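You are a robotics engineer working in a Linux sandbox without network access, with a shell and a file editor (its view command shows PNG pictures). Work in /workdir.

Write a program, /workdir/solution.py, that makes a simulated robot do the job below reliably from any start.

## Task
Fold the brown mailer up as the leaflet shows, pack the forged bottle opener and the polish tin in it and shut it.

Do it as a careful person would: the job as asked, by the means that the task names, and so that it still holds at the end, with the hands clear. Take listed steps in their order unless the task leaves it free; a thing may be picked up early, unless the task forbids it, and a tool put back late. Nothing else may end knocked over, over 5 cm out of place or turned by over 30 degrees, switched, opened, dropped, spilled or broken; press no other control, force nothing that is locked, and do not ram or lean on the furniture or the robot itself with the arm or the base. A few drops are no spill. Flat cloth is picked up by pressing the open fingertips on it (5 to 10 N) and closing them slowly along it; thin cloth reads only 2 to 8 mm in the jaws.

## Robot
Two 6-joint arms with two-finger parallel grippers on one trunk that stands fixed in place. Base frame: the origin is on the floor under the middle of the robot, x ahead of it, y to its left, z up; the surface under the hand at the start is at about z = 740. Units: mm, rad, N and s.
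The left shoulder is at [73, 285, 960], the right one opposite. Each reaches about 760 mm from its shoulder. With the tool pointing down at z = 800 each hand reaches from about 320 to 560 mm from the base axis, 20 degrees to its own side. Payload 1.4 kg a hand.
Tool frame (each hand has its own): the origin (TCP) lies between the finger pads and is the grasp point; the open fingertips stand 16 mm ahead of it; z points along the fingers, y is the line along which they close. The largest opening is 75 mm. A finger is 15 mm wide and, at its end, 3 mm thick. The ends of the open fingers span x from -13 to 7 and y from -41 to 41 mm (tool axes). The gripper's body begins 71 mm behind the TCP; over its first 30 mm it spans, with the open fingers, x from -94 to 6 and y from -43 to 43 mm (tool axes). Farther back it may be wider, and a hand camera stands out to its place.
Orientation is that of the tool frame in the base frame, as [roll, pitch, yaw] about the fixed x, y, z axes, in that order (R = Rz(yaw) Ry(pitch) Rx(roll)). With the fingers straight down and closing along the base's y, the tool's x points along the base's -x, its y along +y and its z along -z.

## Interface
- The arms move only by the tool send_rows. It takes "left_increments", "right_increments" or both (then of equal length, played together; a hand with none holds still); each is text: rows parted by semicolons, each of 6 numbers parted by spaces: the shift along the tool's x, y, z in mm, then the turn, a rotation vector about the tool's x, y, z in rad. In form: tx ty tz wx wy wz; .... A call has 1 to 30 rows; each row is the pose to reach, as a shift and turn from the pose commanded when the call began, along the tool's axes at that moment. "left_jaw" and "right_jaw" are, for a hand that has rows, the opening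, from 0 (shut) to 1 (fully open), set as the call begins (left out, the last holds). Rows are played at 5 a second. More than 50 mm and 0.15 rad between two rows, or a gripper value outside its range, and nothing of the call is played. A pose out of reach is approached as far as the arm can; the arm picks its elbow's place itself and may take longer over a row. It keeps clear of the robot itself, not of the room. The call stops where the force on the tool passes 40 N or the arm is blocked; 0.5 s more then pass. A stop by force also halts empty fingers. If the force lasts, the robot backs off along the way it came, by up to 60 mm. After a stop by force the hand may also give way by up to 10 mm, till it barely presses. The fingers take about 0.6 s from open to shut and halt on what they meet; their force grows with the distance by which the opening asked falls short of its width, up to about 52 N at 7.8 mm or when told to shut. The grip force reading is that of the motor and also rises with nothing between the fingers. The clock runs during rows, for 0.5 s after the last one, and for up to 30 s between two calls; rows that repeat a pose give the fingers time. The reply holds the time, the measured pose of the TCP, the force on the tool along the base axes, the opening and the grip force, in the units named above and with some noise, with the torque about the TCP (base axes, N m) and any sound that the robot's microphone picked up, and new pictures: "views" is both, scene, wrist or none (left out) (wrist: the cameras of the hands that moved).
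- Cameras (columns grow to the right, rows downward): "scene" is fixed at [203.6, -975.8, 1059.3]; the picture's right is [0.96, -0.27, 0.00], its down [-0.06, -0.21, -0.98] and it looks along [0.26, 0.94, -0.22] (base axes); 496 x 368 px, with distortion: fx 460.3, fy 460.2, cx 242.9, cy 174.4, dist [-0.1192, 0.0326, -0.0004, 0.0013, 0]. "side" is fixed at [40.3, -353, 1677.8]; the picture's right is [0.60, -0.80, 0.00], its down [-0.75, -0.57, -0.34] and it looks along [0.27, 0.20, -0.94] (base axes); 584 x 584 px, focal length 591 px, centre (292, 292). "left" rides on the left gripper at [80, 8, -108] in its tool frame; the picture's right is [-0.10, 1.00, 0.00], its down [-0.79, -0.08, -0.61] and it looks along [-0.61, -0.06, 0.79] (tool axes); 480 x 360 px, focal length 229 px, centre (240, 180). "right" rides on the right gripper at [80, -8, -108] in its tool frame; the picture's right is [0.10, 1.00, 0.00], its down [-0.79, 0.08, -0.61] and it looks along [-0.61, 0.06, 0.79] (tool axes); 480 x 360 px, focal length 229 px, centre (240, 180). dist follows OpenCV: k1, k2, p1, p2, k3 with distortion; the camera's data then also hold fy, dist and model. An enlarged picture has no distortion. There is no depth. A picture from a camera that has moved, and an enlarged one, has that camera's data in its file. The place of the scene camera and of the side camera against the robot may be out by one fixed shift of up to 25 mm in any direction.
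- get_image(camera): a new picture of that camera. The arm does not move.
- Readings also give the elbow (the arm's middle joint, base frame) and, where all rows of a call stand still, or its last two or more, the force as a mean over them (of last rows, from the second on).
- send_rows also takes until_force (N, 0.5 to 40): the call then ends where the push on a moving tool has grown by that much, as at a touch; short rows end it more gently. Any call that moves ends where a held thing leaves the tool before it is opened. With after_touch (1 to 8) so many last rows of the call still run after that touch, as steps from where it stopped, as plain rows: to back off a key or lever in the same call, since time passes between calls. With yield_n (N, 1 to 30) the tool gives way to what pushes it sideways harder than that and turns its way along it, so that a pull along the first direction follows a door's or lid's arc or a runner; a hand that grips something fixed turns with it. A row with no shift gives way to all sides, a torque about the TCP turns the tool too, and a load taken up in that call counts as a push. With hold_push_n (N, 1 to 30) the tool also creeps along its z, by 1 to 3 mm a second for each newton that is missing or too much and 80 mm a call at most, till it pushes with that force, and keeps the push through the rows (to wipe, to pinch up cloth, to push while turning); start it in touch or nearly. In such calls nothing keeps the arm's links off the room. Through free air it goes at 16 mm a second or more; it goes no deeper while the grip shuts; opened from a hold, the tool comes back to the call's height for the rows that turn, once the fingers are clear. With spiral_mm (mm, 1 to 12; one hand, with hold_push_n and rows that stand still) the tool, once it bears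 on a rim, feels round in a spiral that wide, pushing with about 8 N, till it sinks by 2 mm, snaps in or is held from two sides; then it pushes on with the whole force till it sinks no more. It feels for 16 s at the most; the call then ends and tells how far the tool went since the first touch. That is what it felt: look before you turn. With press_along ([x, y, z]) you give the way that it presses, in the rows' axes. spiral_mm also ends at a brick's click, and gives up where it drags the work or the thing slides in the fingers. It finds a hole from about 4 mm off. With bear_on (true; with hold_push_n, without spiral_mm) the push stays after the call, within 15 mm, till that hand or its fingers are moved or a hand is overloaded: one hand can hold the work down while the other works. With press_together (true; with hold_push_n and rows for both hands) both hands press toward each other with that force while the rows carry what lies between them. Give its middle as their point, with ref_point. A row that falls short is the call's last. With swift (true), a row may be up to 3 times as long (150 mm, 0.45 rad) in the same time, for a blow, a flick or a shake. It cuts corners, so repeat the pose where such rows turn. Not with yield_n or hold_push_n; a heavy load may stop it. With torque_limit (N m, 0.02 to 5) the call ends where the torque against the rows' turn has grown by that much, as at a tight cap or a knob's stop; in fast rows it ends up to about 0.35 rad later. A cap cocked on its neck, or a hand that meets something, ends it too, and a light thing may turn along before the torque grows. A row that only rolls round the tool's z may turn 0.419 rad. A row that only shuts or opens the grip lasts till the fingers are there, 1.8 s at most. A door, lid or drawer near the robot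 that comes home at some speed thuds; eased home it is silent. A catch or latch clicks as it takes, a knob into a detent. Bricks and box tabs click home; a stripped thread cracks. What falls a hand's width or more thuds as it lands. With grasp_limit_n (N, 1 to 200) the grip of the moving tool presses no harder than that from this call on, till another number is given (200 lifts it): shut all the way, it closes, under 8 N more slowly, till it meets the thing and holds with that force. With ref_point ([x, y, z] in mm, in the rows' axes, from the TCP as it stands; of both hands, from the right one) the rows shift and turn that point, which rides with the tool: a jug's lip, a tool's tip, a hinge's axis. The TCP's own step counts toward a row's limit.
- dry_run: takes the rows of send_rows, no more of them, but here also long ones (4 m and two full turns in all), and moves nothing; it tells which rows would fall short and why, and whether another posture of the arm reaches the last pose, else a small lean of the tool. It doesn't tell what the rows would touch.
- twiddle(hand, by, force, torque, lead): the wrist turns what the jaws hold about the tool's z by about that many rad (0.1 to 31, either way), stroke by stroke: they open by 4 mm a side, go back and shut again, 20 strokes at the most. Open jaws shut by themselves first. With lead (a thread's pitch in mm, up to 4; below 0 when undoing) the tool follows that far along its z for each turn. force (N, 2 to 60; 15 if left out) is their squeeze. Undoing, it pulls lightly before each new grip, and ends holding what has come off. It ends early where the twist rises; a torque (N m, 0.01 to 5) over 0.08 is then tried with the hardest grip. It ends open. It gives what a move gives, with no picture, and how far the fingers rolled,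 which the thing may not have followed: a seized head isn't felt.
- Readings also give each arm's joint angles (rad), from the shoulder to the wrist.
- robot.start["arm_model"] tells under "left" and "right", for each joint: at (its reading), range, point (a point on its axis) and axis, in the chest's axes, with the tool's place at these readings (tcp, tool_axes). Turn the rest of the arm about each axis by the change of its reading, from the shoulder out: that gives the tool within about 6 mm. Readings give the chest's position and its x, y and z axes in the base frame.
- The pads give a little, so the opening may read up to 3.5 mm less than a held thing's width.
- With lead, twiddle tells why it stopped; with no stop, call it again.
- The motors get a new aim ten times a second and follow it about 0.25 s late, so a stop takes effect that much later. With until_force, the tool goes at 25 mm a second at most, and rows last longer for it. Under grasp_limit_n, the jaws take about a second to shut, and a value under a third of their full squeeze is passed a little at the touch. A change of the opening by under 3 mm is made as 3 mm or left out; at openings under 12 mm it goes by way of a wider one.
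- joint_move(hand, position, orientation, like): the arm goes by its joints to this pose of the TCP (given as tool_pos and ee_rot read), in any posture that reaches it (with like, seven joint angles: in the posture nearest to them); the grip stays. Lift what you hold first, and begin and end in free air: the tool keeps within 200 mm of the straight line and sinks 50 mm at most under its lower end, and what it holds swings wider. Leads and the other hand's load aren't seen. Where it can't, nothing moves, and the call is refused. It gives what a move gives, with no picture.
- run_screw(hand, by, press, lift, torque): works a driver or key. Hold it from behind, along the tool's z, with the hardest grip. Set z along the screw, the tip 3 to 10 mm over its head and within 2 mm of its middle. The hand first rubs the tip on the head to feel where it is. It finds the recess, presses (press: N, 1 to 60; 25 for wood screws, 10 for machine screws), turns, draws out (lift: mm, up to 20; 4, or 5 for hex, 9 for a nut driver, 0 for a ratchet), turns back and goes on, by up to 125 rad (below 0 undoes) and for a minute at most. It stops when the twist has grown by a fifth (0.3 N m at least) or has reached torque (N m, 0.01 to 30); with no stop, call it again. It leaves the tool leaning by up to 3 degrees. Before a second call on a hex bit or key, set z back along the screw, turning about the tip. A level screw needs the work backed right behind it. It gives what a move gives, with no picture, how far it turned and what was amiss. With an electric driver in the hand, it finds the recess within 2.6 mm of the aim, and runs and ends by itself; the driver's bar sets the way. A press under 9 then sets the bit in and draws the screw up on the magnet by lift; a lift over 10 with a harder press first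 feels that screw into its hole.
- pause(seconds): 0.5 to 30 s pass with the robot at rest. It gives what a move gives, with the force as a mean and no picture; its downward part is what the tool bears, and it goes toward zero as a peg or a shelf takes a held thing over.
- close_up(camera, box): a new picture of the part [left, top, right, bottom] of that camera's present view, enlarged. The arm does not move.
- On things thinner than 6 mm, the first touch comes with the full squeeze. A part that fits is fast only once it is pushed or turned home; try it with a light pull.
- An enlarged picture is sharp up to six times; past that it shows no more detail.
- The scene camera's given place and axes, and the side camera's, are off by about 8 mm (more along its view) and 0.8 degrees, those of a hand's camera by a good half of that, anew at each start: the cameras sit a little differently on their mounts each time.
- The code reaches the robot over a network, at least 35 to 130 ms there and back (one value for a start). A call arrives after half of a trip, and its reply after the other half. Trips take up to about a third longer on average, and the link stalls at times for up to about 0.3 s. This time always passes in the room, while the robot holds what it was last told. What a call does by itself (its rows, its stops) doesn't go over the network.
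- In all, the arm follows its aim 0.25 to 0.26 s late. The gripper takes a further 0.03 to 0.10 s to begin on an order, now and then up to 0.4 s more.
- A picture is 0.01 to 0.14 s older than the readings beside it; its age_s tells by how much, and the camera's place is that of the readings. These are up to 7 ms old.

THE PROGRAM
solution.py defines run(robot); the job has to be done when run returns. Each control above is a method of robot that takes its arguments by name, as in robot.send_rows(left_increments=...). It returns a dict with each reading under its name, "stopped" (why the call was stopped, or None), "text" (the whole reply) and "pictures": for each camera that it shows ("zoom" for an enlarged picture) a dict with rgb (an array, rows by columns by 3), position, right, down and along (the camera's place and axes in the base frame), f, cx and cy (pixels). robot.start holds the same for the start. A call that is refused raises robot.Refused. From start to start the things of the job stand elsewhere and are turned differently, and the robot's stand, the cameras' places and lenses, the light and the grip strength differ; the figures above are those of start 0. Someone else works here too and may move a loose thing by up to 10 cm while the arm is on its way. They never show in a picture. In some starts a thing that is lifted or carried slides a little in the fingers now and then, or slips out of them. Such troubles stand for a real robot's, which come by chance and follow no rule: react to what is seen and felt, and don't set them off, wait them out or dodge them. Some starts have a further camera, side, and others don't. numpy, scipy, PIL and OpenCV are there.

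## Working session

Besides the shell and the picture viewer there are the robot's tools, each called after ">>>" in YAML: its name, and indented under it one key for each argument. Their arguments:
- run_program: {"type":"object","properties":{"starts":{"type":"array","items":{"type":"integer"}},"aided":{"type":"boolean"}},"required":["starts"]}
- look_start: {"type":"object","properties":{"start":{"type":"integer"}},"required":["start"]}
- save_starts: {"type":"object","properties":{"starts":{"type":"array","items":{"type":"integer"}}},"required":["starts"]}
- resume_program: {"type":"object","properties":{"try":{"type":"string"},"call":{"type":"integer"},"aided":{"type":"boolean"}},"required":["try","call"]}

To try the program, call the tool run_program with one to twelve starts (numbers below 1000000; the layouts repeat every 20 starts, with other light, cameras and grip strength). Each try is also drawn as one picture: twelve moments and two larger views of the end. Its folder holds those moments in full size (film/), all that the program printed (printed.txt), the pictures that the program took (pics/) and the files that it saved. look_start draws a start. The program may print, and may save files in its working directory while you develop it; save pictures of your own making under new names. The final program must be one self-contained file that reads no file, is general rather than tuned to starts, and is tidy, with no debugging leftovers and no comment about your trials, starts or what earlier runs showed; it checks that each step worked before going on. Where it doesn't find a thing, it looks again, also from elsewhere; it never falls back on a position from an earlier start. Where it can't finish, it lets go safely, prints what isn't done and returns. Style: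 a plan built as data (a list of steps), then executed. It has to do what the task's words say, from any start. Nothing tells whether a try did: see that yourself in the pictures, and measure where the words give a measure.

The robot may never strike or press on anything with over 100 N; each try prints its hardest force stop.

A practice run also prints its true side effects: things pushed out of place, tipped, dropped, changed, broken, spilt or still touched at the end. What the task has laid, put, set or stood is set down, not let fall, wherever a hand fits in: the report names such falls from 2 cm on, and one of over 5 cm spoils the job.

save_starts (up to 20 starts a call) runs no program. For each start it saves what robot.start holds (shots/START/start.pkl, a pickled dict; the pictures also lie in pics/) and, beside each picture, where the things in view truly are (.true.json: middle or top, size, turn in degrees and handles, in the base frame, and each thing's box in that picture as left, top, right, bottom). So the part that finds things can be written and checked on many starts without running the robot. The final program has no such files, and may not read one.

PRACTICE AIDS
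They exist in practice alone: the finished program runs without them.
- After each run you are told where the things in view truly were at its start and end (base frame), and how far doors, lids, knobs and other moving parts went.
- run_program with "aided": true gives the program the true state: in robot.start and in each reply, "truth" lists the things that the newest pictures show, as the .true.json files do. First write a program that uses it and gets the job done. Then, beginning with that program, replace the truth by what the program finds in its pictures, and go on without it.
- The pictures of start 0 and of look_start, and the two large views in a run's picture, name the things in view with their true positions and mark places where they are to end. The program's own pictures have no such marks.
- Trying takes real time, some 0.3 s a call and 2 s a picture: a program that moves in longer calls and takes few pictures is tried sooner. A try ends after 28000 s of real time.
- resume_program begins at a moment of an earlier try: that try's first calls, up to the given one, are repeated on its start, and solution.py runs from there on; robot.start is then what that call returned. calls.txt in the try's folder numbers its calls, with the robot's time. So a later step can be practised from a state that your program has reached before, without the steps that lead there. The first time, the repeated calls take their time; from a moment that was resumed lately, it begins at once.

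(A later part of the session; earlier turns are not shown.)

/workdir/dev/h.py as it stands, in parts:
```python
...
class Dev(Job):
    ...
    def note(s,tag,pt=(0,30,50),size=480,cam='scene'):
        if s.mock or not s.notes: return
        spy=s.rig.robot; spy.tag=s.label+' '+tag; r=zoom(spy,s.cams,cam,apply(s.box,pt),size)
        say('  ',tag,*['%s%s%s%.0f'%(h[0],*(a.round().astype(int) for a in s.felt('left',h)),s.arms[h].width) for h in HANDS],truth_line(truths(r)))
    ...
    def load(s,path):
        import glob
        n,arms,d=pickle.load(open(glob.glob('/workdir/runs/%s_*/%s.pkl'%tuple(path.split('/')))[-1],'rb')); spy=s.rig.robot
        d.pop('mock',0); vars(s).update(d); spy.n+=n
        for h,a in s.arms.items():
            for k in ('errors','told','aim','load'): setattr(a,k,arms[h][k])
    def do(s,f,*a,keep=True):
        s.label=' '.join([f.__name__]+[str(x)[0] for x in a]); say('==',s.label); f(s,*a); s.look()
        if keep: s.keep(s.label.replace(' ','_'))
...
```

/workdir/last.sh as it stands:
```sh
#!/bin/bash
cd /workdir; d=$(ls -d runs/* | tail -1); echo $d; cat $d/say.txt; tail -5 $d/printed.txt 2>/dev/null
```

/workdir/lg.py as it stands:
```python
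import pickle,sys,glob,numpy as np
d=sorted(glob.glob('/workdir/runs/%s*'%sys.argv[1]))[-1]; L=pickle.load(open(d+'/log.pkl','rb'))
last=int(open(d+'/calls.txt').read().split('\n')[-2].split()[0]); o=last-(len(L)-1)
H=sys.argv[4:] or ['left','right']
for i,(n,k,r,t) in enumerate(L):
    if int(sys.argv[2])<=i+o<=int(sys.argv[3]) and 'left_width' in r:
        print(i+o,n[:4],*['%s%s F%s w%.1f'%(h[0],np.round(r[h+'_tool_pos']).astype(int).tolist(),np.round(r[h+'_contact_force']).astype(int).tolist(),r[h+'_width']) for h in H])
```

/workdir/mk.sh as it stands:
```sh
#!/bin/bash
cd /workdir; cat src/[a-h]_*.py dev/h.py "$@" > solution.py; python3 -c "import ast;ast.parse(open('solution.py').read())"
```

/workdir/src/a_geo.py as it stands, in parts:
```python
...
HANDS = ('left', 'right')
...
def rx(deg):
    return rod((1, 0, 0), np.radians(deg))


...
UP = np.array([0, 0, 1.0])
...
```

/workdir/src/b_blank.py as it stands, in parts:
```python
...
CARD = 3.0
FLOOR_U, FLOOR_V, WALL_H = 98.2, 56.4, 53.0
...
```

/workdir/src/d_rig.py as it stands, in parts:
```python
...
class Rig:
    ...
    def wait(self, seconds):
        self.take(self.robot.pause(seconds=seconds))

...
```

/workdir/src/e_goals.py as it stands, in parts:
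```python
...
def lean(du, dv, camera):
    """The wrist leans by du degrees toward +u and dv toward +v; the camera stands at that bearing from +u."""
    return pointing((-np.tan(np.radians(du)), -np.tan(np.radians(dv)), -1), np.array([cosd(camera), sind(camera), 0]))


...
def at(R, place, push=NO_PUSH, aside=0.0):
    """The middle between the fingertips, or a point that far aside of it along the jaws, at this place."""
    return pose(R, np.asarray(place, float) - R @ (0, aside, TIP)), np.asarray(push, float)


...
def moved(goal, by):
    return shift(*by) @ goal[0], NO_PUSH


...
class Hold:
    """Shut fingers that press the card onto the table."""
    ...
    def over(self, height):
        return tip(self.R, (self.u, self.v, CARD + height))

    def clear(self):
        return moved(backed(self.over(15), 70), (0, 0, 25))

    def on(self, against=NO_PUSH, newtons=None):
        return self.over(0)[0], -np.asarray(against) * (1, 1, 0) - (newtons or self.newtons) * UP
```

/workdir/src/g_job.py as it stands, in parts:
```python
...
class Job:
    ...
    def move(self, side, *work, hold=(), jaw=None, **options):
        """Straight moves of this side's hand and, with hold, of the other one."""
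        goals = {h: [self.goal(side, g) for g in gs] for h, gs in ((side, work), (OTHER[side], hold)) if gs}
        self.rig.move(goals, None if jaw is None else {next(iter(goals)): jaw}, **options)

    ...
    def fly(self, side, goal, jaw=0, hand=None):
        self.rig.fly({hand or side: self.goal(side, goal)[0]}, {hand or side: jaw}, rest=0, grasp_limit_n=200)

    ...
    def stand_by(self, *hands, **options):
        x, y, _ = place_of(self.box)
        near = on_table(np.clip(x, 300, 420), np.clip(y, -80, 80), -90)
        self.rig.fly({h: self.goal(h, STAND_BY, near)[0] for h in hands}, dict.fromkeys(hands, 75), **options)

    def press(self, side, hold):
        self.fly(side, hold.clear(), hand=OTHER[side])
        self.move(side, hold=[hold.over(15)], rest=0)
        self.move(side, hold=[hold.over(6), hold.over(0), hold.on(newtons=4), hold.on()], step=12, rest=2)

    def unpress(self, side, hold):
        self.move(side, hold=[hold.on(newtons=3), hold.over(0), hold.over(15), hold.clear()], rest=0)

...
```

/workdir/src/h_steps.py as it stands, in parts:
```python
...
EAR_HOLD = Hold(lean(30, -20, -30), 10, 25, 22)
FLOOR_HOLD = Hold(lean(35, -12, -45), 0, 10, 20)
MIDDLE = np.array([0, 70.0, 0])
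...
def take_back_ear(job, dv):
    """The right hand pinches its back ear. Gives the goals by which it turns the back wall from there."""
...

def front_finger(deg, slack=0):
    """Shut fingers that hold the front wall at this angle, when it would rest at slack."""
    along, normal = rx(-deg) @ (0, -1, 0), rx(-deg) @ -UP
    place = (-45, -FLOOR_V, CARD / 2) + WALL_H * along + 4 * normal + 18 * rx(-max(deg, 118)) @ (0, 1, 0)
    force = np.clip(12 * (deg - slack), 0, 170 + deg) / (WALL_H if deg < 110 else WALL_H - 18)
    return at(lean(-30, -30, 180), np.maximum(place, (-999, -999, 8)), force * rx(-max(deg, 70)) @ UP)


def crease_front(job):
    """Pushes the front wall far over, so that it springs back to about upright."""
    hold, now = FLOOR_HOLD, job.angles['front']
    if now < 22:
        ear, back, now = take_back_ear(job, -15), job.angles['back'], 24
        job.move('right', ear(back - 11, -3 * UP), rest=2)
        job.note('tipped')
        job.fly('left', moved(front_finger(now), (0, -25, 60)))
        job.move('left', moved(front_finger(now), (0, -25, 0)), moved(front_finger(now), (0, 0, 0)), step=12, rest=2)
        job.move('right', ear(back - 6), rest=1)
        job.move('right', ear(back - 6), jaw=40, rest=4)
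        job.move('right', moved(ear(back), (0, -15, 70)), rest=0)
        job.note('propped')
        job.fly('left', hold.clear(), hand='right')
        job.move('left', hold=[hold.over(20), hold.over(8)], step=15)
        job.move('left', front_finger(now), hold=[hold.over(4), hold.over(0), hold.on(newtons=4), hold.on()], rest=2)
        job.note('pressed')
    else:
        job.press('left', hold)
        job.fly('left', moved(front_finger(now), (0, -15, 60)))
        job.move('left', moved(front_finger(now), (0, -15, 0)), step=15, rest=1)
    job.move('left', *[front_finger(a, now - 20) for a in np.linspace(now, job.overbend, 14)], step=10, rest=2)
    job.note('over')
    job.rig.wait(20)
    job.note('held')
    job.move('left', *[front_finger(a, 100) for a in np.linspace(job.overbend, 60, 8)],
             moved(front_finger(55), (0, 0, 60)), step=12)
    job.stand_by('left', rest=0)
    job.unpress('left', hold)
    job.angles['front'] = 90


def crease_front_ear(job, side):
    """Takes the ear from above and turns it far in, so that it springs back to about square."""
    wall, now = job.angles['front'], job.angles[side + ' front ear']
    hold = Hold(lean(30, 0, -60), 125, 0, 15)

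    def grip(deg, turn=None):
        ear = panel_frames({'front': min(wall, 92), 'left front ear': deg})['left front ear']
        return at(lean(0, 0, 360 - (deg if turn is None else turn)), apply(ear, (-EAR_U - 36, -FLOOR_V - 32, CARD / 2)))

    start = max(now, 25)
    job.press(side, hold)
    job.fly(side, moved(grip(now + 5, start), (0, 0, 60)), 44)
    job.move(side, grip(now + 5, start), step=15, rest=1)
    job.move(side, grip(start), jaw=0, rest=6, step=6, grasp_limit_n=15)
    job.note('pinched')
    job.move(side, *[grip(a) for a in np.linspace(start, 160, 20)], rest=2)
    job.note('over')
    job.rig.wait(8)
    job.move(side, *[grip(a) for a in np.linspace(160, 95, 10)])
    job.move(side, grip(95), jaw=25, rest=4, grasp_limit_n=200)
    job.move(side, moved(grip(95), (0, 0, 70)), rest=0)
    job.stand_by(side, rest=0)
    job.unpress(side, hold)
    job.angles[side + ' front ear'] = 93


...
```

>>> resume_program:
  try: "058_start4"
  call: 157
  aided: true

```text
start 4: the program ran to its end; ended at 581 s after 103 calls; force stops 1, the hardest at 51 N; side effects: wares box is still touched; wares box right side is still touched; wares box right inner is still touched; picture: runs/060_start4/film.png
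truly, at the start (base frame, mm): brown mailer middle [350.0, -43.0, 741.0], turned -95.0 degrees; forged bottle opener middle [582.0, -356.0, 750.0], turned -98.0 degrees; brown mailer inside top [354.0, -43.0, 743.0], turned -95.0 degrees; polish tin middle [524.0, 154.0, 750.0], turned -44.0 degrees; brown mailer left inner wall middle [365.0, 141.0, 741.0], turned to 0.0 degrees (shut 90.0, open 0.0); brown mailer right inner wall middle [335.0, -227.0, 741.0], turned to 0.0 degrees (shut 90.0, open 0.0); brown mailer left wall top middle [362.0, 111.0, 741.0], turned to 0.0 degrees (shut 90.0, open 0.0); brown mailer right wall top middle [337.0, -197.0, 741.0], turned to 0.0 degrees (shut 90.0, open 0.0); brown mailer left front ear middle [278.0, 83.0, 741.0], turned to -0.0 degrees (shut 90.0, open 0.0); brown mailer left outer wall middle [360.0, 82.0, 741.0], turned to -0.0 degrees (shut 90.0, open 0.0); brown mailer right front ear middle [259.0, -156.0, 741.0], turned to -0.0 degrees (shut 90.0, open 0.0); brown mailer right outer wall middle [340.0, -168.0, 741.0], turned to -0.0 degrees (shut 90.0, open 0.0); brown mailer left back ear middle [441.0, 70.0, 741.0], turned to 0.0 degrees (shut 90.0, open 0.0)
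truly, at the end (base frame, mm): brown mailer middle [409.0, -29.0, 741.0], turned -88.0 degrees; forged bottle opener middle [582.0, -356.0, 750.0], turned -98.0 degrees; brown mailer inside top [413.0, -28.0, 743.0], turned -88.0 degrees; polish tin middle [524.0, 154.0, 750.0], turned -44.0 degrees; brown mailer right wall top middle [412.0, -92.0, 783.0], turned to 64.6 degrees (shut 90.0, open 0.0); brown mailer right outer wall middle [413.0, -111.0, 763.0], turned to 126.8 degrees (shut 90.0, open 0.0); brown mailer right inner wall middle [411.0, -70.0, 764.0], turned to 34.3 degrees (shut 90.0, open 0.0); brown mailer front wall middle [327.0, -32.0, 742.0], turned to 1.1 degrees (shut 90.0, open 0.0); brown mailer left outer wall middle [404.0, 86.0, 762.0], turned to 51.8 degrees (shut 90.0, open 0.0); brown mailer right back ear middle [483.0, -98.0, 765.0], turned to 153.9 degrees (shut 90.0, open 0.0); brown mailer left inner wall middle [405.0, 80.0, 802.0], turned to 70.9 degrees (shut 90.0, open 0.0); brown mailer right front ear middle [333.0, -152.0, 742.0], turned to 0.5 degrees (shut 90.0, open 0.0); brown mailer back wall middle [487.0, -25.0, 757.0], turned to 36.1 degrees (shut 90.0, open 0.0); brown mailer left back ear middle [467.0, 69.0, 776.0], turned to 89.2 degrees (shut 90.0, open 0.0); brown mailer left wall top middle [404.0, 103.0, 787.0], turned to 30.4 degrees (shut 90.0, open 0.0); brown mailer left front ear middle [323.0, 88.0, 742.0], turned to 0.1 degrees (shut 90.0, open 0.0)
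truly, parts that move: brown mailer left inner wall turns from 90 (shut) to 0 (open) degrees: 0 at the start, 0 to 124.9 on the way, 70.9 at the end; brown mailer right inner wall turns from 90 (shut) to 0 (open) degrees: 0 at the start, 0 to 40.7 on the way, 34.3 at the end; brown mailer left wall top turns from 90 (shut) to 0 (open) degrees: 0 at the start, 0 to 57.2 on the way, 30.4 at the end; brown mailer right wall top turns from 90 (shut) to 0 (open) degrees: 0 at the start, 0 to 64.7 on the way, 64.6 at the end; brown mailer left front ear turns from 90 (shut) to 0 (open) degrees: -0 at the start, -0 to 0.1 on the way, 0.1 at the end; brown mailer left outer wall turns from 90 (shut) to 0 (open) degrees: -0 at the start, -0.1 to 90.7 on the way, 51.8 at the end; brown mailer right front ear turns from 90 (shut) to 0 (open) degrees: -0 at the start, -0 to 0.5 on the way, 0.5 at the end; brown mailer right outer wall turns from 90 (shut) to 0 (open) degrees: -0 at the start, -0.1 to 126.8 on the way, 126.8 at the end
```

```bash
cd /workdir && ./last.sh; cat sheet.py; cat src/b_blank.py
```

```text
runs/060_start4
== crease_front
   tipped l[-188  -30  190][0 0 0]75 r[93 56 46][ 0  0 -5]2 [415, -28, 751] -90 10 | back 43, Lback ear 89, Linner 23, Rback ear 90, Rinner 26, Rrim 18
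   propped l[ -46 -114   10][ 2  3 -5]0 r[ 94  31 109][ 1 -1  3]40 [414, -27, 741] -91 0 | back 43, Lrim 19, Rback ear 90, Rinner 26, Rrim 18
   pressed l[ -43 -102   17][0 0 1]0 r[-4 10  9][  3  -1 -18]0 [414, -27, 741] -91 0 | back 43, Lback ear 89, Lrim 19, Rback ear 90, Rinner 26, Rrim 18
   over l[-55 -30  20][ 1  3 -5]0 r[-4 10  9][  3  -1 -18]0 [414, -27, 741] -91 0 | back 43, Lback ear 89, Linner 23, Lrim 19, Rback ear 90, Rrim 18
   held l[-55 -30  20][ 1  3 -5]0 r[-4  9  9][  3  -1 -18]0 [414, -27, 741] -91 0 | back 43, Lback ear 89, Linner 23, Lrim 19, Rback ear 90, Rrim 18
look 180 t=409 [414, -27, 741] -91 0 | back 43, Lback ear 89, Linner 23, Lrim 19, Rback ear 90, Rinner 26, Rrim 18
checkpoint crease_front 180
== crease_front_ear l
   pinched l[-127  -90   18][ 1  0 -3]11 r[123   1   6][  1  -1 -14]0 [414, -27, 741] -91 0 | back 43, Lback ear 89, Linner 23, Lrim 19, Rback ear 90, Rinner 26, Rrim 18
   over l[-61 -90  15][ 0  0 -1]0 r[123   1   7][  1  -1 -14]0 [414, -27, 741] -91 0 | back 43, Lback ear 89, Linner 23, Lrim 19, Rback ear 90, Rinner 26, Rrim 18
look 197 t=456 [414, -27, 742] -91 0 | back 43, Lback ear 89, Linner 23, Lrim 19, Rback ear 90, Rinner 26, Rrim 18
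checkpoint crease_front_ear_l 197
== crease_front_ear r
   pinched l[-125    1    5][ -1   0 -13]0 r[128 -89  17][ 0  0 -2]11 [414, -27, 741] -91 0 | back 43, Lback ear 89, Linner 23, Lrim 19, Rback ear 90, Rinner 26, Rrim 18
   over l[-126    1    5][  0   0 -14]0 r[ 60 -88  14][ 0  0 -1]0 [414, -27, 741] -91 0 | back 43, Lback ear 89, Linner 23, Lrim 19, Rback ear 90, Rinner 26, Rrim 18
look 214 t=503 [414, -27, 742] -91 0 | back 43, Lback ear 89, Linner 23, Lrim 19, Rback ear 90, Rinner 26, Rrim 18
checkpoint crease_front_ear_r 214
== roll_first_side
   held l[-190  -18  191][ 0  0 -1]75 r[89 24 27][  1  -4 -16]2 [413, -27, 741] -90 0 | back 92, Linner 23, Rback ear 90, Rinner 26, Rrim 18
   80 l[-96  -5  74][ 3  1 -5]0 r[89 24 27][  1  -4 -15]2 [413, -27, 741] -90 0 | back 92, Lback ear 89, Linner 32, Louter 77, Lrim 30, Lwing -3, Rback ear 91, Rinner 26, Rrim 18
   over l[-87  -2  49][-1 -2 -2]40 r[89 24 27][  1  -4 -15]2 [413, -27, 741] -90 0 | back 92, Lback ear 89, Linner 77, Louter 87, Lrim 46, Lwing -3, lid -3, Rback ear 91, Rinner 26, Rrim 18
  !! 227 stopped in row 4 (left hand): the held thing left the tool; the commanded pose is now the  []
   65 l[-84  -6  28][ 2  0 -3]21 r[95 18 21][0 1 0]2 [413, -30, 742] -89 0 | back 92, Lback ear 94, Linner 118, Louter 91, Lrim 40, Lwing -4, Rback ear 92, Rinner 26, Rrim 18
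   pinched l[-89  -7  28][0 1 1]8 r[96 18 21][0 1 0]2 [414, -31, 742] -89 0 | back 92, Lback ear 90, Linner 125, Louter 91, Lrim 54, Lwing -3, Rback ear 93, Rinner 26, Rrim 18
   down l[-90  -3  26][  1   4 -21]8 r[96 18 21][0 1 0]2 [413, -30, 741] -89 0 | back 92, Lback ear 90, Linner 122, Louter 91, Lrim 57, Lwing -2, Rback ear 92, Rinner 26, Rrim 18
look 242 t=552 [409, -28, 741] -88 0 | back 48, Lback ear 89, Linner 71, Louter 52, Lrim 30, Rback ear 92, Rinner 26, Rrim 18
checkpoint roll_first_side 242
== roll_second_side
   80 l[-23 -12   7][ -2  -1 -18]0 r[ 94 -12  64][-1 -1  6]0 [409, -28, 741] -88 0 | back 48, Lback ear 89, Linner 71, Louter 52, Lrim 30, Rback ear 98, Rinner 28, Router 92, Rrim 23
   over l[-23 -12   7][ -2  -1 -18]0 r[79 -9 43][ 4 -2  4]40 [409, -28, 741] -88 0 | back 44, Lback ear 89, Linner 71, Louter 52, Lrim 30, Rback ear 155, Rinner 37, Router 122, Rrim 63
   65 l[-23 -12   7][ -2  -1 -18]0 r[66 -8 33][ 2  4 -8]24 [409, -28, 741] -88 0 | back 37, Lback ear 89, Linner 71, Louter 52, Lrim 30, Rback ear 155, Rinner 41, Router 126, Rrim 61
   pinched l[-22 -11   7][ -2  -1 -18]0 r[66 -8 36][ 4  6 -8]24 [409, -29, 741] -88 0 | back 37, Lback ear 89, Linner 71, Louter 52, Lrim 30, Rback ear 155, Rinner 39, Router 126, Rrim 62
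  !! 259 stopped in row 3 (right hand): the force on the tool passed its limit at 51 N (the reading []
FAILED stopped in row 3 (right hand): the force on the tool passed its limit at 51 N (the readings are from after the stop); the commanded pose is now the measured one ["s.label=' '.join([f.__name__]+[str(x)[0] for x in a]); say('==',s.label); f(s,*a); s.look()", "roll(job, 'right')", 'job.move(side, finger((-95, 16), push=(0, -10)), step=4, rest=3)', 'self.rig.move(goals, None if jaw is None else {next(iter(goals)): jaw}, **options)', 'self.play({h: self.line(h, g, step, turn) for h, g in goals.items()}, jaws, **options)']
   failed l[-25 -15   4][0 0 0]0 r[67 -7 35][0 0 1]24 [409, -29, 741] -88 0 | back 36, Lback ear 89, Linner 71, Louter 52, Lrim 30, Rback ear 154, Rinner 34, Router 127, Rrim 65
import sys,pickle,glob,cv2,numpy as np
def sheet(run,cols=4,sel=None,w=470,cams=None):
    d=sorted(glob.glob('/workdir/runs/%s*'%run))[-1]; L=pickle.load(open(d+'/log.pkl','rb')); ims=[]
    for i,(n,k,r,tag) in enumerate(L):
        if i==0: continue
        for c,p in (r.get('pictures') or {}).items():
            if cams and c not in cams: continue
            im=p['rgb'][:,:,::-1].astype('f4'); im=np.clip(im*125/im.mean()*.85,0,255).astype('u1'); s=w/im.shape[1]; im=cv2.resize(im,None,fx=s,fy=s,interpolation=cv2.INTER_AREA)
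            H=int(w*.75); o=np.zeros((H,w,3),'u1'); a=max(0,(im.shape[0]-H)//2); im=im[a:a+H]; o[:im.shape[0],:im.shape[1]]=im[:,:w]
            cv2.putText(o,'%d %s'%(len(ims),tag),(3,14),0,.5,(0,255,255),1); ims.append(o)
    print(d,len(ims))
    if sel: ims=[ims[i] for i in sel if -len(ims)<=i<len(ims)]
    while len(ims)%cols: ims.append(ims[0]*0)
    cv2.imwrite('/workdir/w/o.png',np.vstack([np.hstack(ims[i:i+cols]) for i in range(0,len(ims),cols)]))
if __name__=='__main__':
    a=sys.argv; sheet(a[1],int(a[2]) if len(a)>2 else 4,list(eval(a[3])) if len(a)>3 and a[3] else None,int(a[4]) if len(a)>4 else 400,a[5].split(',') if len(a)>5 else None)
# ---------------------------------------------------------------- the mailer
# Its frame lies on the table under the middle of the floor panel: u to the right, v toward the lid, w up.

CARD = 3.0
FLOOR_U, FLOOR_V, WALL_H = 98.2, 56.4, 53.0
EAR_U, RIM_U, INNER_U, SIDE_END = 94.8, 151.2, 158.0, 208.5
LID_V, TUCK_V, TUCK_END, WING_U = 109.4, 219.0, 265.2, 87.0
SLOTS = [(u * 91.6, v * 29.5) for u in (-1, 1) for v in (-1, 1)]


def mirrored(half):
    return half + [(-u, v) for u, v in reversed(half)]


def build_panels():
    """name: (parent, point on the hinge, hinge axis, outline when flat)."""
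    ear = [(EAR_U, 59.6), (143.7, 59.8), (147.3, 63.5), (147.3, 90.3), (122, 105), (EAR_U, 106.8)]
    wing = [(WING_U, 111.5), (94.3, 113.4), (99, 116), (107, 122.3), (116, 133.2), (124.7, 147.8),
            (130.6, 157.6), (130.6, 196), (WING_U, 212)]
    inner = [(INNER_U, -53), (SIDE_END, -50.4), (SIDE_END, -41), (211, -39), (211, -21), (SIDE_END, -19)]
    inner += [(u, -v) for u, v in reversed(inner)]
    front = [(0, -98.2), (4, -99), (7.5, -101), (10, -104.3), (11.5, -109), (EAR_U, -109), (EAR_U, -FLOOR_V)]
    tuck = [(82, TUCK_V), (82, 244), (80.3, 251.4), (76, 258.3), (68.7, 263.2), (60.4, TUCK_END)]
    panels = {
        'floor': (None, (0, 0), (1, 0), mirrored([(FLOOR_U, -FLOOR_V), (FLOOR_U, FLOOR_V)])),
        'front': ('floor', (0, -FLOOR_V), (-1, 0), mirrored(front)[:-1]),
        'back': ('floor', (0, FLOOR_V), (1, 0), mirrored([(EAR_U, FLOOR_V), (EAR_U, LID_V)])),
        'lid': ('back', (0, LID_V), (1, 0), mirrored([(WING_U, LID_V), (WING_U, TUCK_V)])),
        'tuck': ('lid', (0, TUCK_V), (1, 0), mirrored(tuck))}
    for hand in HANDS:
        s = -SIDE[hand]
        for name, parent, u0, outline in (
                ('front ear', 'front', EAR_U, [(u, -v) for u, v in ear]),
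                ('back ear', 'back', EAR_U, ear),
                ('wing', 'lid', WING_U, wing),
                ('outer', 'floor', FLOOR_U, [(FLOOR_U, -57.7), (RIM_U, -57.7), (RIM_U, 57.7), (FLOOR_U, 57.7)]),
                ('rim', hand + ' outer', RIM_U, [(RIM_U, -53.3), (INNER_U, -53), (INNER_U, 53), (RIM_U, 53.3)]),
                ('inner', hand + ' rim', INNER_U, inner)):
            panels[hand + ' ' + name] = (parent, (s * u0, 0), (0, -s), [(s * u, v) for u, v in outline])
    return panels


PANELS = build_panels()


def panel_frames(angles):
    """For each panel, the motion from its flat place to where these fold angles put it."""
    frames = {}
    for name, (parent, point, axis, _) in PANELS.items():
        R, p = rod((*axis, 0), np.radians(angles.get(name, 0.0))), np.array([*point, CARD / 2])
        frames[name] = (frames[parent] if parent else np.eye(4)) @ pose(R, p - R @ p)
    return frames


def inside(outline, u, v):
    """Which of the points lie within the outline."""
    hit = np.zeros(np.shape(u), bool)
    for (u0, v0), (u1, v1) in zip(outline, outline[1:] + outline[:1]):
        if v0 != v1:
            hit ^= ((v0 > v) != (v1 > v)) & (u < u0 + (v - v0) * (u1 - u0) / (v1 - v0))
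    return hit


def on_blank(u, v):
    return np.any([inside(panel[3], u, v) for panel in PANELS.values()], axis=0)


def edge_samples(outline, step):
    """Points along an outline, with their outward normals."""
    corners = np.array(outline, float)
    ends = np.roll(corners, -1, axis=0)
    turn = np.sign(np.sum(corners[:, 0] * ends[:, 1] - corners[:, 1] * ends[:, 0]))
    points, normals = [], []
    for a, b in zip(corners, ends):
        length = np.linalg.norm(b - a)
        if length > 4.5:
            t, n = (b - a) / length, max(1, int((length - 3) / step))
            points += [a + t * (1.5 + (i + 0.5) / n * (length - 3)) for i in range(n)]
            normals += [turn * np.array([t[1], -t[0]])] * n
    return np.array(points), np.array(normals)


def slot_outline(u, v):
    return [(u - 2.4, v - 11.6), (u + 2.4, v - 11.6), (u + 2.4, v + 11.6), (u - 2.4, v + 11.6)]


def flat_edges():
    """Where the flat blank borders on the table."""
    points, normals = (np.vstack(a) for a in zip(*(edge_samples(p[3], 4) for p in PANELS.values())))
    free = ~on_blank(*(points + 2 * normals).T) & ~on_blank(*(points + 6 * normals).T)
    points, normals = [points[free]], [normals[free]]
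    for slot in SLOTS:
        p, n = edge_samples(slot_outline(*slot), 4)
        points.append(p)
        normals.append(-n)
    return (np.pad(np.vstack(a), ((0, 0), (0, 1))) for a in (points, normals))


FLAT_POINTS, FLAT_NORMALS = flat_edges()
```

```bash
cd /workdir && python3 sheet.py 060 2 'range(4)' 640 zoom; python3 lg.py 060 1 16
```

```text
/workdir/runs/060_start4 20
```

View /workdir/w/o.png

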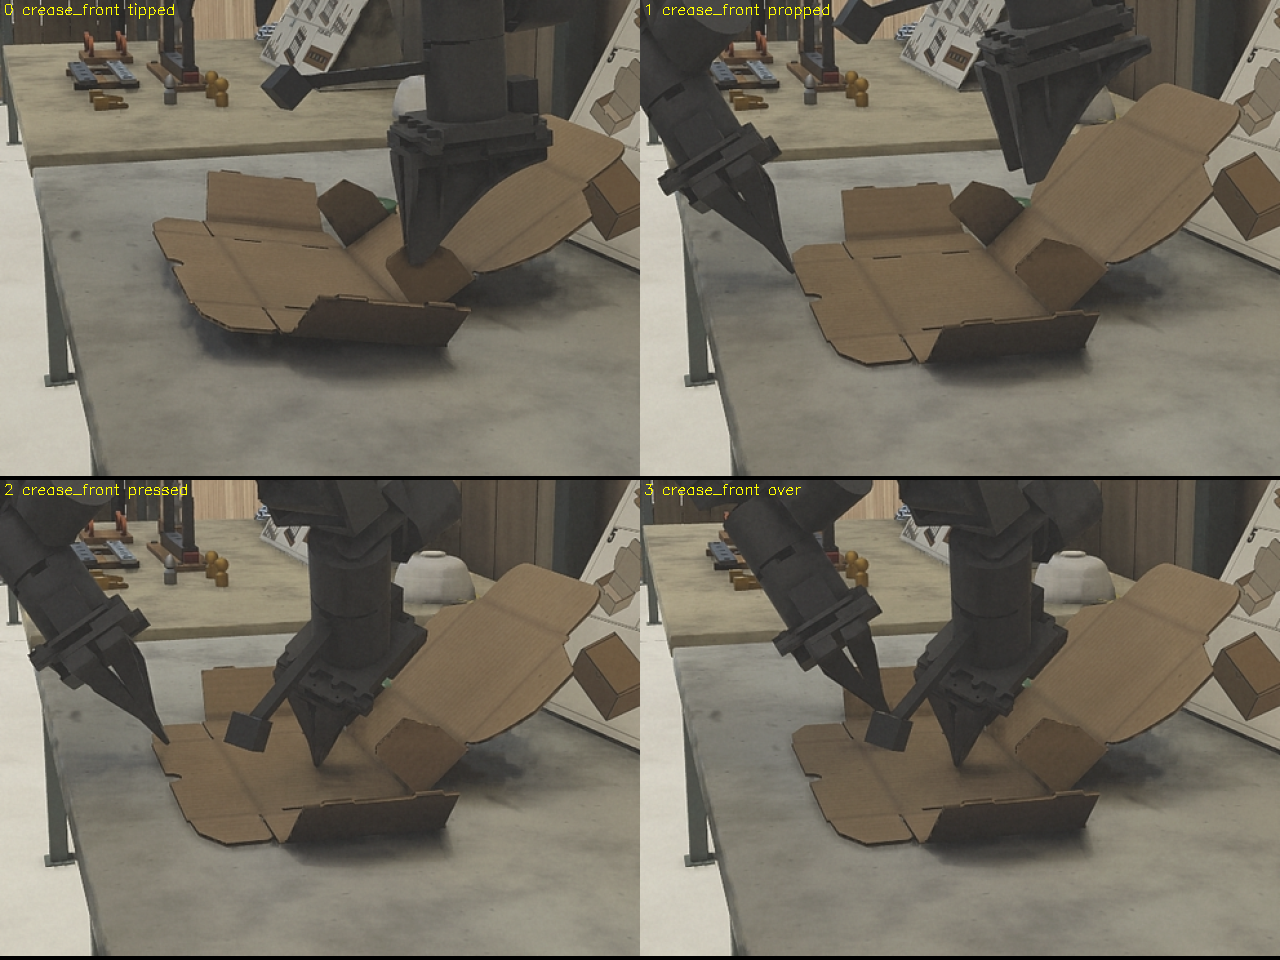

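```bash
cd /workdir && sed -i 's/18 \* rx(-max(deg, 118))/18 * rx(-max(deg, 60))/' src/h_steps.py && cat > dev/y3.py <<'E'
def main(job):
    job.load('058/raise_back'); job.overbend=146
    job.do(crease_front)
    if job.angles['front']<70 and not job.mock: return
    for side in HANDS: job.do(crease_front_ear,side)
    if min(job.angles[s+' front ear'] for s in HANDS)<70 and not job.mock: return
    job.do(roll_first_side); job.do(roll_second_side)
E
./mk.sh dev/y3.py && python3 dev/mock.py 058 -1 | tail -20
```

```text
['crease_front:982'] t {'r finger/right back ear': 1}
['crease_front:986'] t {'r finger/right back ear': 1}
['crease_front_ear:1024'] l {'l finger/front': 1}
['crease_front_ear:1027'] l {'l finger/front': 1}
['crease_front_ear:1024'] r {'r finger/front': 1}
['crease_front_ear:1027'] r {'r finger/front': 1}
['take_back_ear:965', 'roll_first_side:1073'] e {'r finger/right back ear': 1}
['roll_first_side:1074'] e {'r finger/right back ear': 0, 'r finger/right front ear': 0}
['roll:1048', 'roll_first_side:1077'] e {'l finger/left inner': -8}
['roll:1058', 'roll_first_side:1077'] e {'l finger/left front ear': 3}
['roll:1060', 'roll_first_side:1077'] e {'l finger/left front ear': -1}
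['roll:1062', 'roll_first_side:1077'] e {'l finger/left front ear': -2}
['roll:1063', 'roll_first_side:1077'] e {'l finger/left front ear': -4}
['roll_first_side:1078'] e {'r finger/right front ear': 0}
['roll:1048', 'roll_second_side:1086'] e {'r finger/right inner': -9}
['roll:1058', 'roll_second_side:1086'] e {'r finger/right front ear': 3}
['roll:1060', 'roll_second_side:1086'] e {'r finger/right front ear': -2}
['roll:1062', 'roll_second_side:1086'] e {'r finger/right front ear': -2}
['roll:1063', 'roll_second_side:1086'] e {'r finger/right front ear': -4}
ok 84 calls 203 s []
```

>>> resume_program:
  try: "058_start4"
  call: 157
  aided: true

```text
start 4: the program ran to its end; ended at 377 s after 17 calls; force stops 1, the hardest at 40 N; side effects: wares box is still touched; picture: runs/061_start4/film.png
truly, at the start (base frame, mm): brown mailer middle [350.0, -43.0, 741.0], turned -95.0 degrees; forged bottle opener middle [582.0, -356.0, 750.0], turned -98.0 degrees; brown mailer inside top [354.0, -43.0, 743.0], turned -95.0 degrees; polish tin middle [524.0, 154.0, 750.0], turned -44.0 degrees; brown mailer left inner wall middle [365.0, 141.0, 741.0], turned to 0.0 degrees (shut 90.0, open 0.0); brown mailer right inner wall middle [335.0, -227.0, 741.0], turned to 0.0 degrees (shut 90.0, open 0.0); brown mailer left wall top middle [362.0, 111.0, 741.0], turned to 0.0 degrees (shut 90.0, open 0.0); brown mailer right wall top middle [337.0, -197.0, 741.0], turned to 0.0 degrees (shut 90.0, open 0.0); brown mailer left front ear middle [278.0, 83.0, 741.0], turned to -0.0 degrees (shut 90.0, open 0.0); brown mailer left outer wall middle [360.0, 82.0, 741.0], turned to -0.0 degrees (shut 90.0, open 0.0); brown mailer right front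 ear middle [259.0, -156.0, 741.0], turned to -0.0 degrees (shut 90.0, open 0.0); brown mailer right outer wall middle [340.0, -168.0, 741.0], turned to -0.0 degrees (shut 90.0, open 0.0); brown mailer left back ear middle [441.0, 70.0, 741.0], turned to 0.0 degrees (shut 90.0, open 0.0)
truly, at the end (base frame, mm): brown mailer middle [434.0, -26.0, 741.0], turned -95.0 degrees; forged bottle opener middle [582.0, -356.0, 750.0], turned -98.0 degrees; brown mailer inside top [438.0, -26.0, 743.0], turned -95.0 degrees; polish tin middle [525.0, 155.0, 750.0], turned -45.0 degrees; brown mailer front wall middle [352.0, -18.0, 748.0], turned to 13.4 degrees (shut 90.0, open 0.0); brown mailer back wall middle [509.0, -33.0, 760.0], turned to 43.8 degrees (shut 90.0, open 0.0); brown mailer left front ear middle [365.0, 101.0, 747.0], turned to 0.0 degrees (shut 90.0, open 0.0); brown mailer right back ear middle [482.0, -126.0, 777.0], turned to 89.7 degrees (shut 90.0, open 0.0); brown mailer right outer wall middle [422.0, -150.0, 742.0], turned to 0.7 degrees (shut 90.0, open 0.0); brown mailer left back ear middle [500.0, 63.0, 777.0], turned to 89.3 degrees (shut 90.0, open 0.0); brown mailer left outer wall middle [446.0, 99.0, 742.0], turned to 0.5 degrees (shut 90.0, open 0.0); brown mailer right front ear middle [342.0, -138.0, 748.0], turned to 0.5 degrees (shut 90.0, open 0.0); brown mailer right wall top middle [420.0, -180.0, 743.0], turned to 17.9 degrees (shut 90.0, open 0.0); brown mailer lid middle [568.0, -39.0, 816.0], turned to -0.2 degrees (shut 90.0, open 0.0); brown mailer left wall top middle [448.0, 128.0, 743.0], turned to 18.7 degrees (shut 90.0, open 0.0); brown mailer right inner wall middle [418.0, -202.0, 762.0], turned to 25.4 degrees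 (shut 90.0, open 0.0)
truly, parts that move: brown mailer left inner wall turns from 90 (shut) to 0 (open) degrees: 0 at the start, 0 to 23.3 on the way, 23.3 at the end; brown mailer right inner wall turns from 90 (shut) to 0 (open) degrees: 0 at the start, 0 to 25.7 on the way, 25.4 at the end; brown mailer left wall top turns from 90 (shut) to 0 (open) degrees: 0 at the start, 0 to 19 on the way, 18.7 at the end; brown mailer right wall top turns from 90 (shut) to 0 (open) degrees: 0 at the start, 0 to 18.3 on the way, 17.9 at the end; brown mailer left front ear turns from 90 (shut) to 0 (open) degrees: -0 at the start, -0 to -0 on the way, 0 at the end; brown mailer left outer wall turns from 90 (shut) to 0 (open) degrees: -0 at the start, -0 to 0.5 on the way, 0.5 at the end; brown mailer right front ear turns from 90 (shut) to 0 (open) degrees: -0 at the start, -0 to 0.5 on the way, 0.5 at the end; brown mailer right outer wall turns from 90 (shut) to 0 (open) degrees: -0 at the start, -0 to 1.5 on the way, 0.7 at the end
```

```bash
cd /workdir && ./last.sh
```

```text
runs/061_start4
== crease_front
   tipped l[-188  -30  190][0 0 0]75 r[94 56 46][ 0  0 -5]2 [415, -27, 751] -91 10 | back 43, Lback ear 89, Linner 23, Rback ear 90, Rinner 26, Rrim 18
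   propped l[ -49 -102    5][ 3  4 -5]0 r[ 95  31 109][ 0 -1  3]40 [417, -27, 750] -91 8 | back 46, Lrim 19, Rback ear 90, Rinner 26, Rrim 18
   pressed l[-53 -97   5][2 4 1]0 r[-5 17 10][  4  -3 -15]0 [425, -26, 741] -92 0 | back 45, front 15, Lback ear 89, Lrim 19, Rback ear 90, Rinner 26, Rrim 18
  !! 173 stopped in row 8 (right hand): the force on the tool passed its limit at 40 N (the reading []
FAILED stopped in row 8 (right hand): the force on the tool passed its limit at 40 N (the readings are from after the stop); the commanded pose is now the measured one ["s.label=' '.join([f.__name__]+[str(x)[0] for x in a]); say('==',s.label); f(s,*a); s.look()", "job.move('left', *[front_finger(a, now - 20) for a in np.linspace(now, job.overbend, 14)], step=10, ", 'self.rig.move(goals, None if jaw is None else {next(iter(goals)): jaw}, **options)', 'self.play({h: self.line(h, g, step, turn) for h, g in goals.items()}, jaws, **options)']
   failed l[-55 -87  22][0 0 0]0 r[-6 17  8][0 0 0]0 [434, -26, 741] -95 0 | back 44, front 13, Lback ear 89, Lrim 19, Rback ear 90, Rinner 25, Rrim 18
```

```bash
cd /workdir && cat lg.py; python3 - <<'E'
import pickle
L=pickle.load(open('/workdir/runs/061_start4/log.pkl','rb'))
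for i,(n,k,r,t) in enumerate(L):
    if n=='send_rows': print(i,t,r['right_contact_force'],r['left_contact_force'],r['right_tool_pos'],r['left_tool_pos'])
E
python3 sheet.py 061 2 'range(1,4)' 640 zoom
```

```text
import pickle,sys,glob,numpy as np
d=sorted(glob.glob('/workdir/runs/%s*'%sys.argv[1]))[-1]; L=pickle.load(open(d+'/log.pkl','rb'))
last=int(open(d+'/calls.txt').read().split('\n')[-2].split()[0]); o=last-(len(L)-1)
H=sys.argv[4:] or ['left','right']
for i,(n,k,r,t) in enumerate(L):
    if int(sys.argv[2])<=i+o<=int(sys.argv[3]) and 'left_width' in r:
        print(i+o,n[:4],*['%s%s F%s w%.1f'%(h[0],np.round(r[h+'_tool_pos']).astype(int).tolist(),np.round(r[h+'_contact_force']).astype(int).tolist(),r[h+'_width']) for h in H])
1  [-2.0, -2.0, 1.0] [1.6, -0.5, -0.4] [441.0, -116.9, 871.5] [385.1, 165.8, 947.5]
2  [-2.6, -1.6, 0.7] [1.2, -0.9, 0.5] [457.6, -116.4, 802.3] [385.1, 165.8, 947.6]
3  [-0.2, -0.2, 2.3] [2.4, -0.1, 0.2] [457.6, -116.5, 802.3] [385.1, 165.8, 947.6]
4  [-3.6, -0.6, 4.3] [0.7, -0.4, -0.3] [468.1, -117.2, 801.0] [385.1, 165.8, 947.6]
6 crease_front tipped [-1.9, -1.5, 4.4] [1.2, -2.8, -1.2] [468.1, -117.1, 801.1] [279.2, 26.4, 819.2]
7 crease_front tipped [-2.1, -0.5, 4.8] [-2.5, 1.9, 1.0] [468.2, -116.9, 801.0] [300.1, 27.7, 758.2]
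8 crease_front tipped [1.5, 0.6, 2.5] [-3.6, 2.0, 0.4] [463.6, -116.4, 802.4] [300.3, 27.8, 758.2]
9 crease_front tipped [-0.5, 0.0, -0.1] [-1.7, 0.8, 0.3] [463.6, -116.8, 802.1] [300.6, 27.6, 758.4]
10 crease_front tipped [4.2, 1.7, -0.4] [-1.3, 1.4, 1.4] [442.8, -117.0, 868.5] [300.8, 27.3, 758.7]
12 crease_front propped [4.3, 2.6, -1.6] [-1.1, 1.3, 0.8] [410.0, -70.4, 859.0] [300.9, 27.2, 758.8]
13 crease_front propped [0.1, -0.1, 1.3] [-1.8, -0.3, 0.2] [420.6, -28.1, 771.6] [301.1, 27.0, 758.9]
14 crease_front propped [1.7, 1.0, 22.0] [-1.6, 1.4, -1.7] [420.2, -31.5, 756.4] [306.8, 29.2, 760.2]
16 crease_front pressed [1.1, 0.7, 1.8] [1.3, -1.1, -1.7] [428.5, -23.9, 763.0] [316.6, 34.2, 775.8]
/workdir/runs/061_start4 4
```

View /workdir/w/o.png

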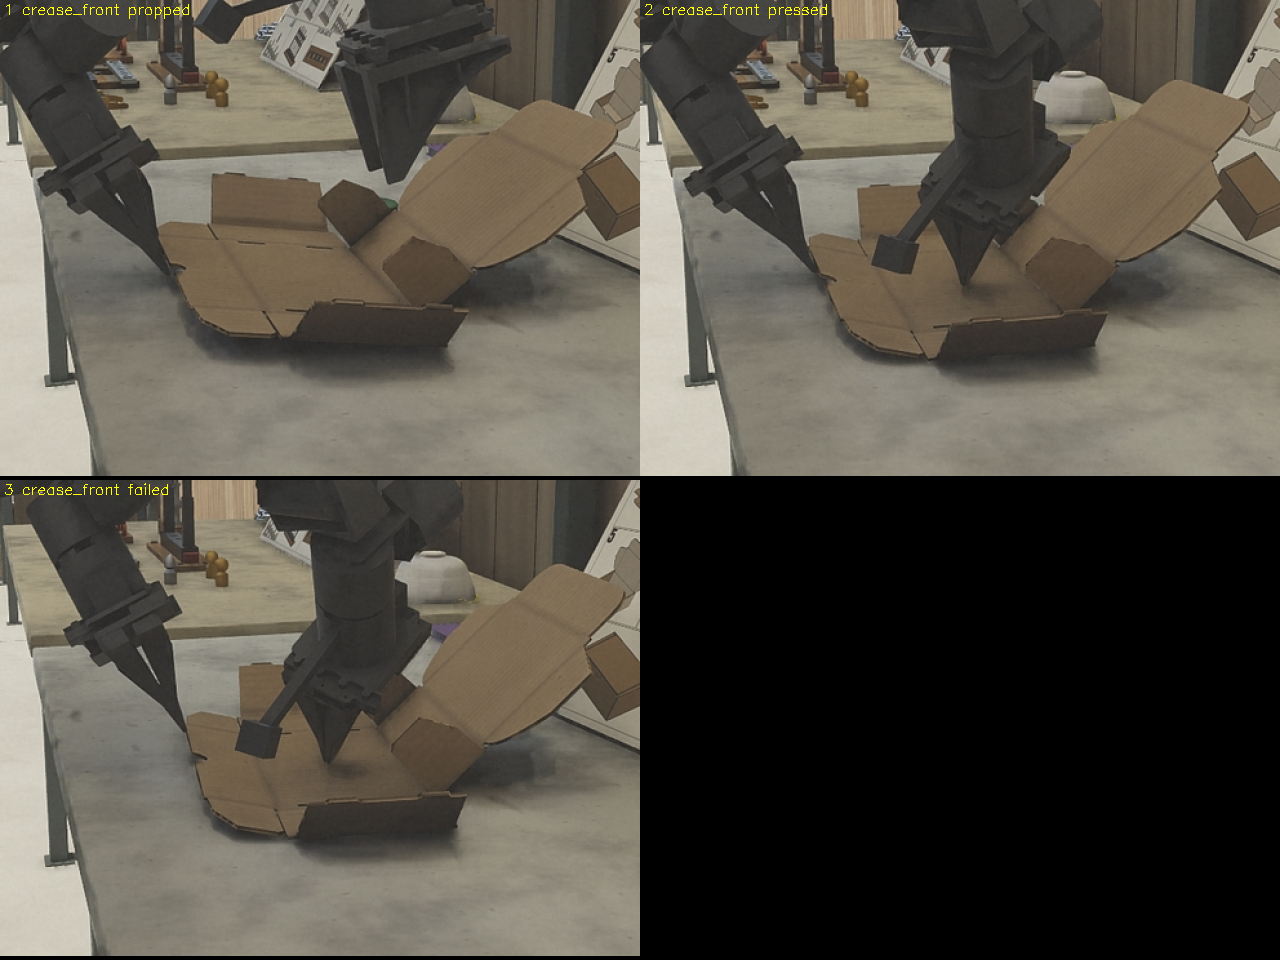

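```bash
cd /workdir && python3 - <<'E'
import re
s=open('src/h_steps.py').read()
a=s.index('def front_finger'); b=s.index('def crease_front_ear')
s=s[:a]+'''def front_finger(deg, slack=0):
    """The pad of one open finger holds the front wall at this angle, when it would rest at slack."""
    along, normal = rx(-deg) @ (0, -1, 0), rx(-deg) @ -UP
    place = (-45, -FLOOR_V, CARD / 2) + WALL_H * along + 1.5 * normal + 18 * rx(-max(deg, 55)) @ (0, 1, 0)
    force = np.clip(12 * (deg - slack), 0, 170 + deg) / (WALL_H if deg < 55 else WALL_H - 18)
    return at(lean(-30, -35, 180), np.maximum(place, (-999, -999, 7)), force * rx(-max(deg, 35)) @ UP, -25)


def crease_front(job):
    """Pushes the front wall far over, so that it springs back to about upright."""
    hold, now = FLOOR_HOLD, job.angles['front']
    if now < 22:
        ear, back, now = take_back_ear(job, -15), job.angles['back'], 24
        job.move('right', ear(back - 11, -3 * UP), rest=2)
        job.fly('left', moved(front_finger(now), (0, -15, 60)), 50)
        job.move('left', moved(front_finger(now), (0, -15, 0)), moved(front_finger(now), (0, 0, 0)), step=12, rest=2)
        job.move('right', ear(back - 6), rest=1)
        job.move('right', ear(back - 6), jaw=40, rest=4)
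        job.move('right', moved(ear(back), (0, -15, 70)), rest=0)
        job.note('propped')
        job.fly('left', hold.clear(), hand='right')
        job.move('left', hold=[hold.over(20), hold.over(8)], step=15)
        job.move('left', front_finger(now), hold=[hold.over(4), hold.over(0), hold.on(newtons=4), hold.on()], rest=2)
        job.note('pressed')
    else:
        job.press('left', hold)
        job.fly('left', moved(front_finger(now), (0, -15, 60)), 50)
        job.move('left', moved(front_finger(now), (0, -15, 0)), step=15, rest=1)
    job.move('left', *[front_finger(a, now - 20) for a in np.linspace(now, job.overbend, 14)], step=10, rest=2)
    job.note('over')
    job.rig.wait(20)
    job.note('held')
    job.move('left', *[front_finger(a, 100) for a in np.linspace(job.overbend, 75, 8)],
             moved(front_finger(75), (0, -10, 60)), step=12)
    job.stand_by('left', rest=0)
    job.unpress('left', hold)
    job.angles['front'] = 90


'''+s[b:]
s=s.replace("FLOOR_HOLD = Hold(lean(35, -12, -45), 0, 10, 20)","FLOOR_HOLD = Hold(lean(35, -12, -45), 10, 10, 19)")
open('src/h_steps.py','w').write(s)
E
./mk.sh dev/y3.py && python3 dev/mock.py 058 -1 | grep -v "ear\b" | tail -20
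```

```text
['roll:1047', 'roll_first_side:1076'] e {'l finger/left inner': -8}
['roll:1047', 'roll_second_side:1085'] e {'r finger/right inner': -9}
ok 84 calls 203 s []
```

>>> resume_program:
  try: "058_start4"
  call: 157
  aided: true

```text
start 4: the program ran to its end; ended at 581 s after 102 calls; force stops 1, the hardest at 46 N; side effects: wares box is still touched; wares box right side is still touched; wares box right inner is still touched; picture: runs/062_start4/film.png
truly, at the start (base frame, mm): brown mailer middle [350.0, -43.0, 741.0], turned -95.0 degrees; forged bottle opener middle [582.0, -356.0, 750.0], turned -98.0 degrees; brown mailer inside top [354.0, -43.0, 743.0], turned -95.0 degrees; polish tin middle [524.0, 154.0, 750.0], turned -44.0 degrees; brown mailer left inner wall middle [365.0, 141.0, 741.0], turned to 0.0 degrees (shut 90.0, open 0.0); brown mailer right inner wall middle [335.0, -227.0, 741.0], turned to 0.0 degrees (shut 90.0, open 0.0); brown mailer left wall top middle [362.0, 111.0, 741.0], turned to 0.0 degrees (shut 90.0, open 0.0); brown mailer right wall top middle [337.0, -197.0, 741.0], turned to 0.0 degrees (shut 90.0, open 0.0); brown mailer left front ear middle [278.0, 83.0, 741.0], turned to -0.0 degrees (shut 90.0, open 0.0); brown mailer left outer wall middle [360.0, 82.0, 741.0], turned to -0.0 degrees (shut 90.0, open 0.0); brown mailer right front ear middle [259.0, -156.0, 741.0], turned to -0.0 degrees (shut 90.0, open 0.0); brown mailer right outer wall middle [340.0, -168.0, 741.0], turned to -0.0 degrees (shut 90.0, open 0.0); brown mailer left back ear middle [441.0, 70.0, 741.0], turned to 0.0 degrees (shut 90.0, open 0.0)
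truly, at the end (base frame, mm): brown mailer middle [417.0, -25.0, 741.0], turned -91.0 degrees; forged bottle opener middle [582.0, -356.0, 750.0], turned -98.0 degrees; brown mailer inside top [421.0, -25.0, 743.0], turned -91.0 degrees; polish tin middle [524.0, 154.0, 750.0], turned -44.0 degrees; brown mailer right wall top middle [416.0, -94.0, 782.0], turned to 140.8 degrees (shut 90.0, open 0.0); brown mailer right outer wall middle [415.0, -109.0, 764.0], turned to 123.6 degrees (shut 90.0, open 0.0); brown mailer right inner wall middle [416.0, -73.0, 762.0], turned to -44.3 degrees (shut 90.0, open 0.0); brown mailer front wall middle [341.0, -24.0, 759.0], turned to 42.2 degrees (shut 90.0, open 0.0); brown mailer right front ear middle [345.0, -95.0, 763.0], turned to 165.0 degrees (shut 90.0, open 0.0); brown mailer right back ear middle [487.0, -98.0, 763.0], turned to 164.0 degrees (shut 90.0, open 0.0); brown mailer left front ear middle [360.0, 72.0, 777.0], turned to 87.7 degrees (shut 90.0, open 0.0); brown mailer left outer wall middle [419.0, 90.0, 762.0], turned to 50.0 degrees (shut 90.0, open 0.0); brown mailer left inner wall middle [419.0, 83.0, 800.0], turned to 59.2 degrees (shut 90.0, open 0.0); brown mailer back wall middle [494.0, -27.0, 758.0], turned to 39.1 degrees (shut 90.0, open 0.0); brown mailer left back ear middle [479.0, 69.0, 777.0], turned to 89.4 degrees (shut 90.0, open 0.0); brown mailer left wall top middle [420.0, 107.0, 786.0], turned to 44.5 degrees (shut 90.0, open 0.0)
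truly, parts that move: brown mailer left inner wall turns from 90 (shut) to 0 (open) degrees: 0 at the start, 0 to 110.9 on the way, 59.2 at the end; brown mailer right inner wall turns from 90 (shut) to 0 (open) degrees: 0 at the start, -46.2 to 34.9 on the way, -44.3 at the end; brown mailer left wall top turns from 90 (shut) to 0 (open) degrees: 0 at the start, 0 to 89 on the way, 44.5 at the end; brown mailer right wall top turns from 90 (shut) to 0 (open) degrees: 0 at the start, 0 to 144.8 on the way, 140.8 at the end; brown mailer left front ear turns from 90 (shut) to 0 (open) degrees: -0 at the start, -9.8 to 160 on the way, 87.7 at the end; brown mailer left outer wall turns from 90 (shut) to 0 (open) degrees: -0 at the start, -0.1 to 90.5 on the way, 50 at the end; brown mailer right front ear turns from 90 (shut) to 0 (open) degrees: -0 at the start, -9.8 to 167.5 on the way, 165 at the end; brown mailer right outer wall turns from 90 (shut) to 0 (open) degrees: -0 at the start, -0.1 to 123.7 on the way, 123.6 at the end
```

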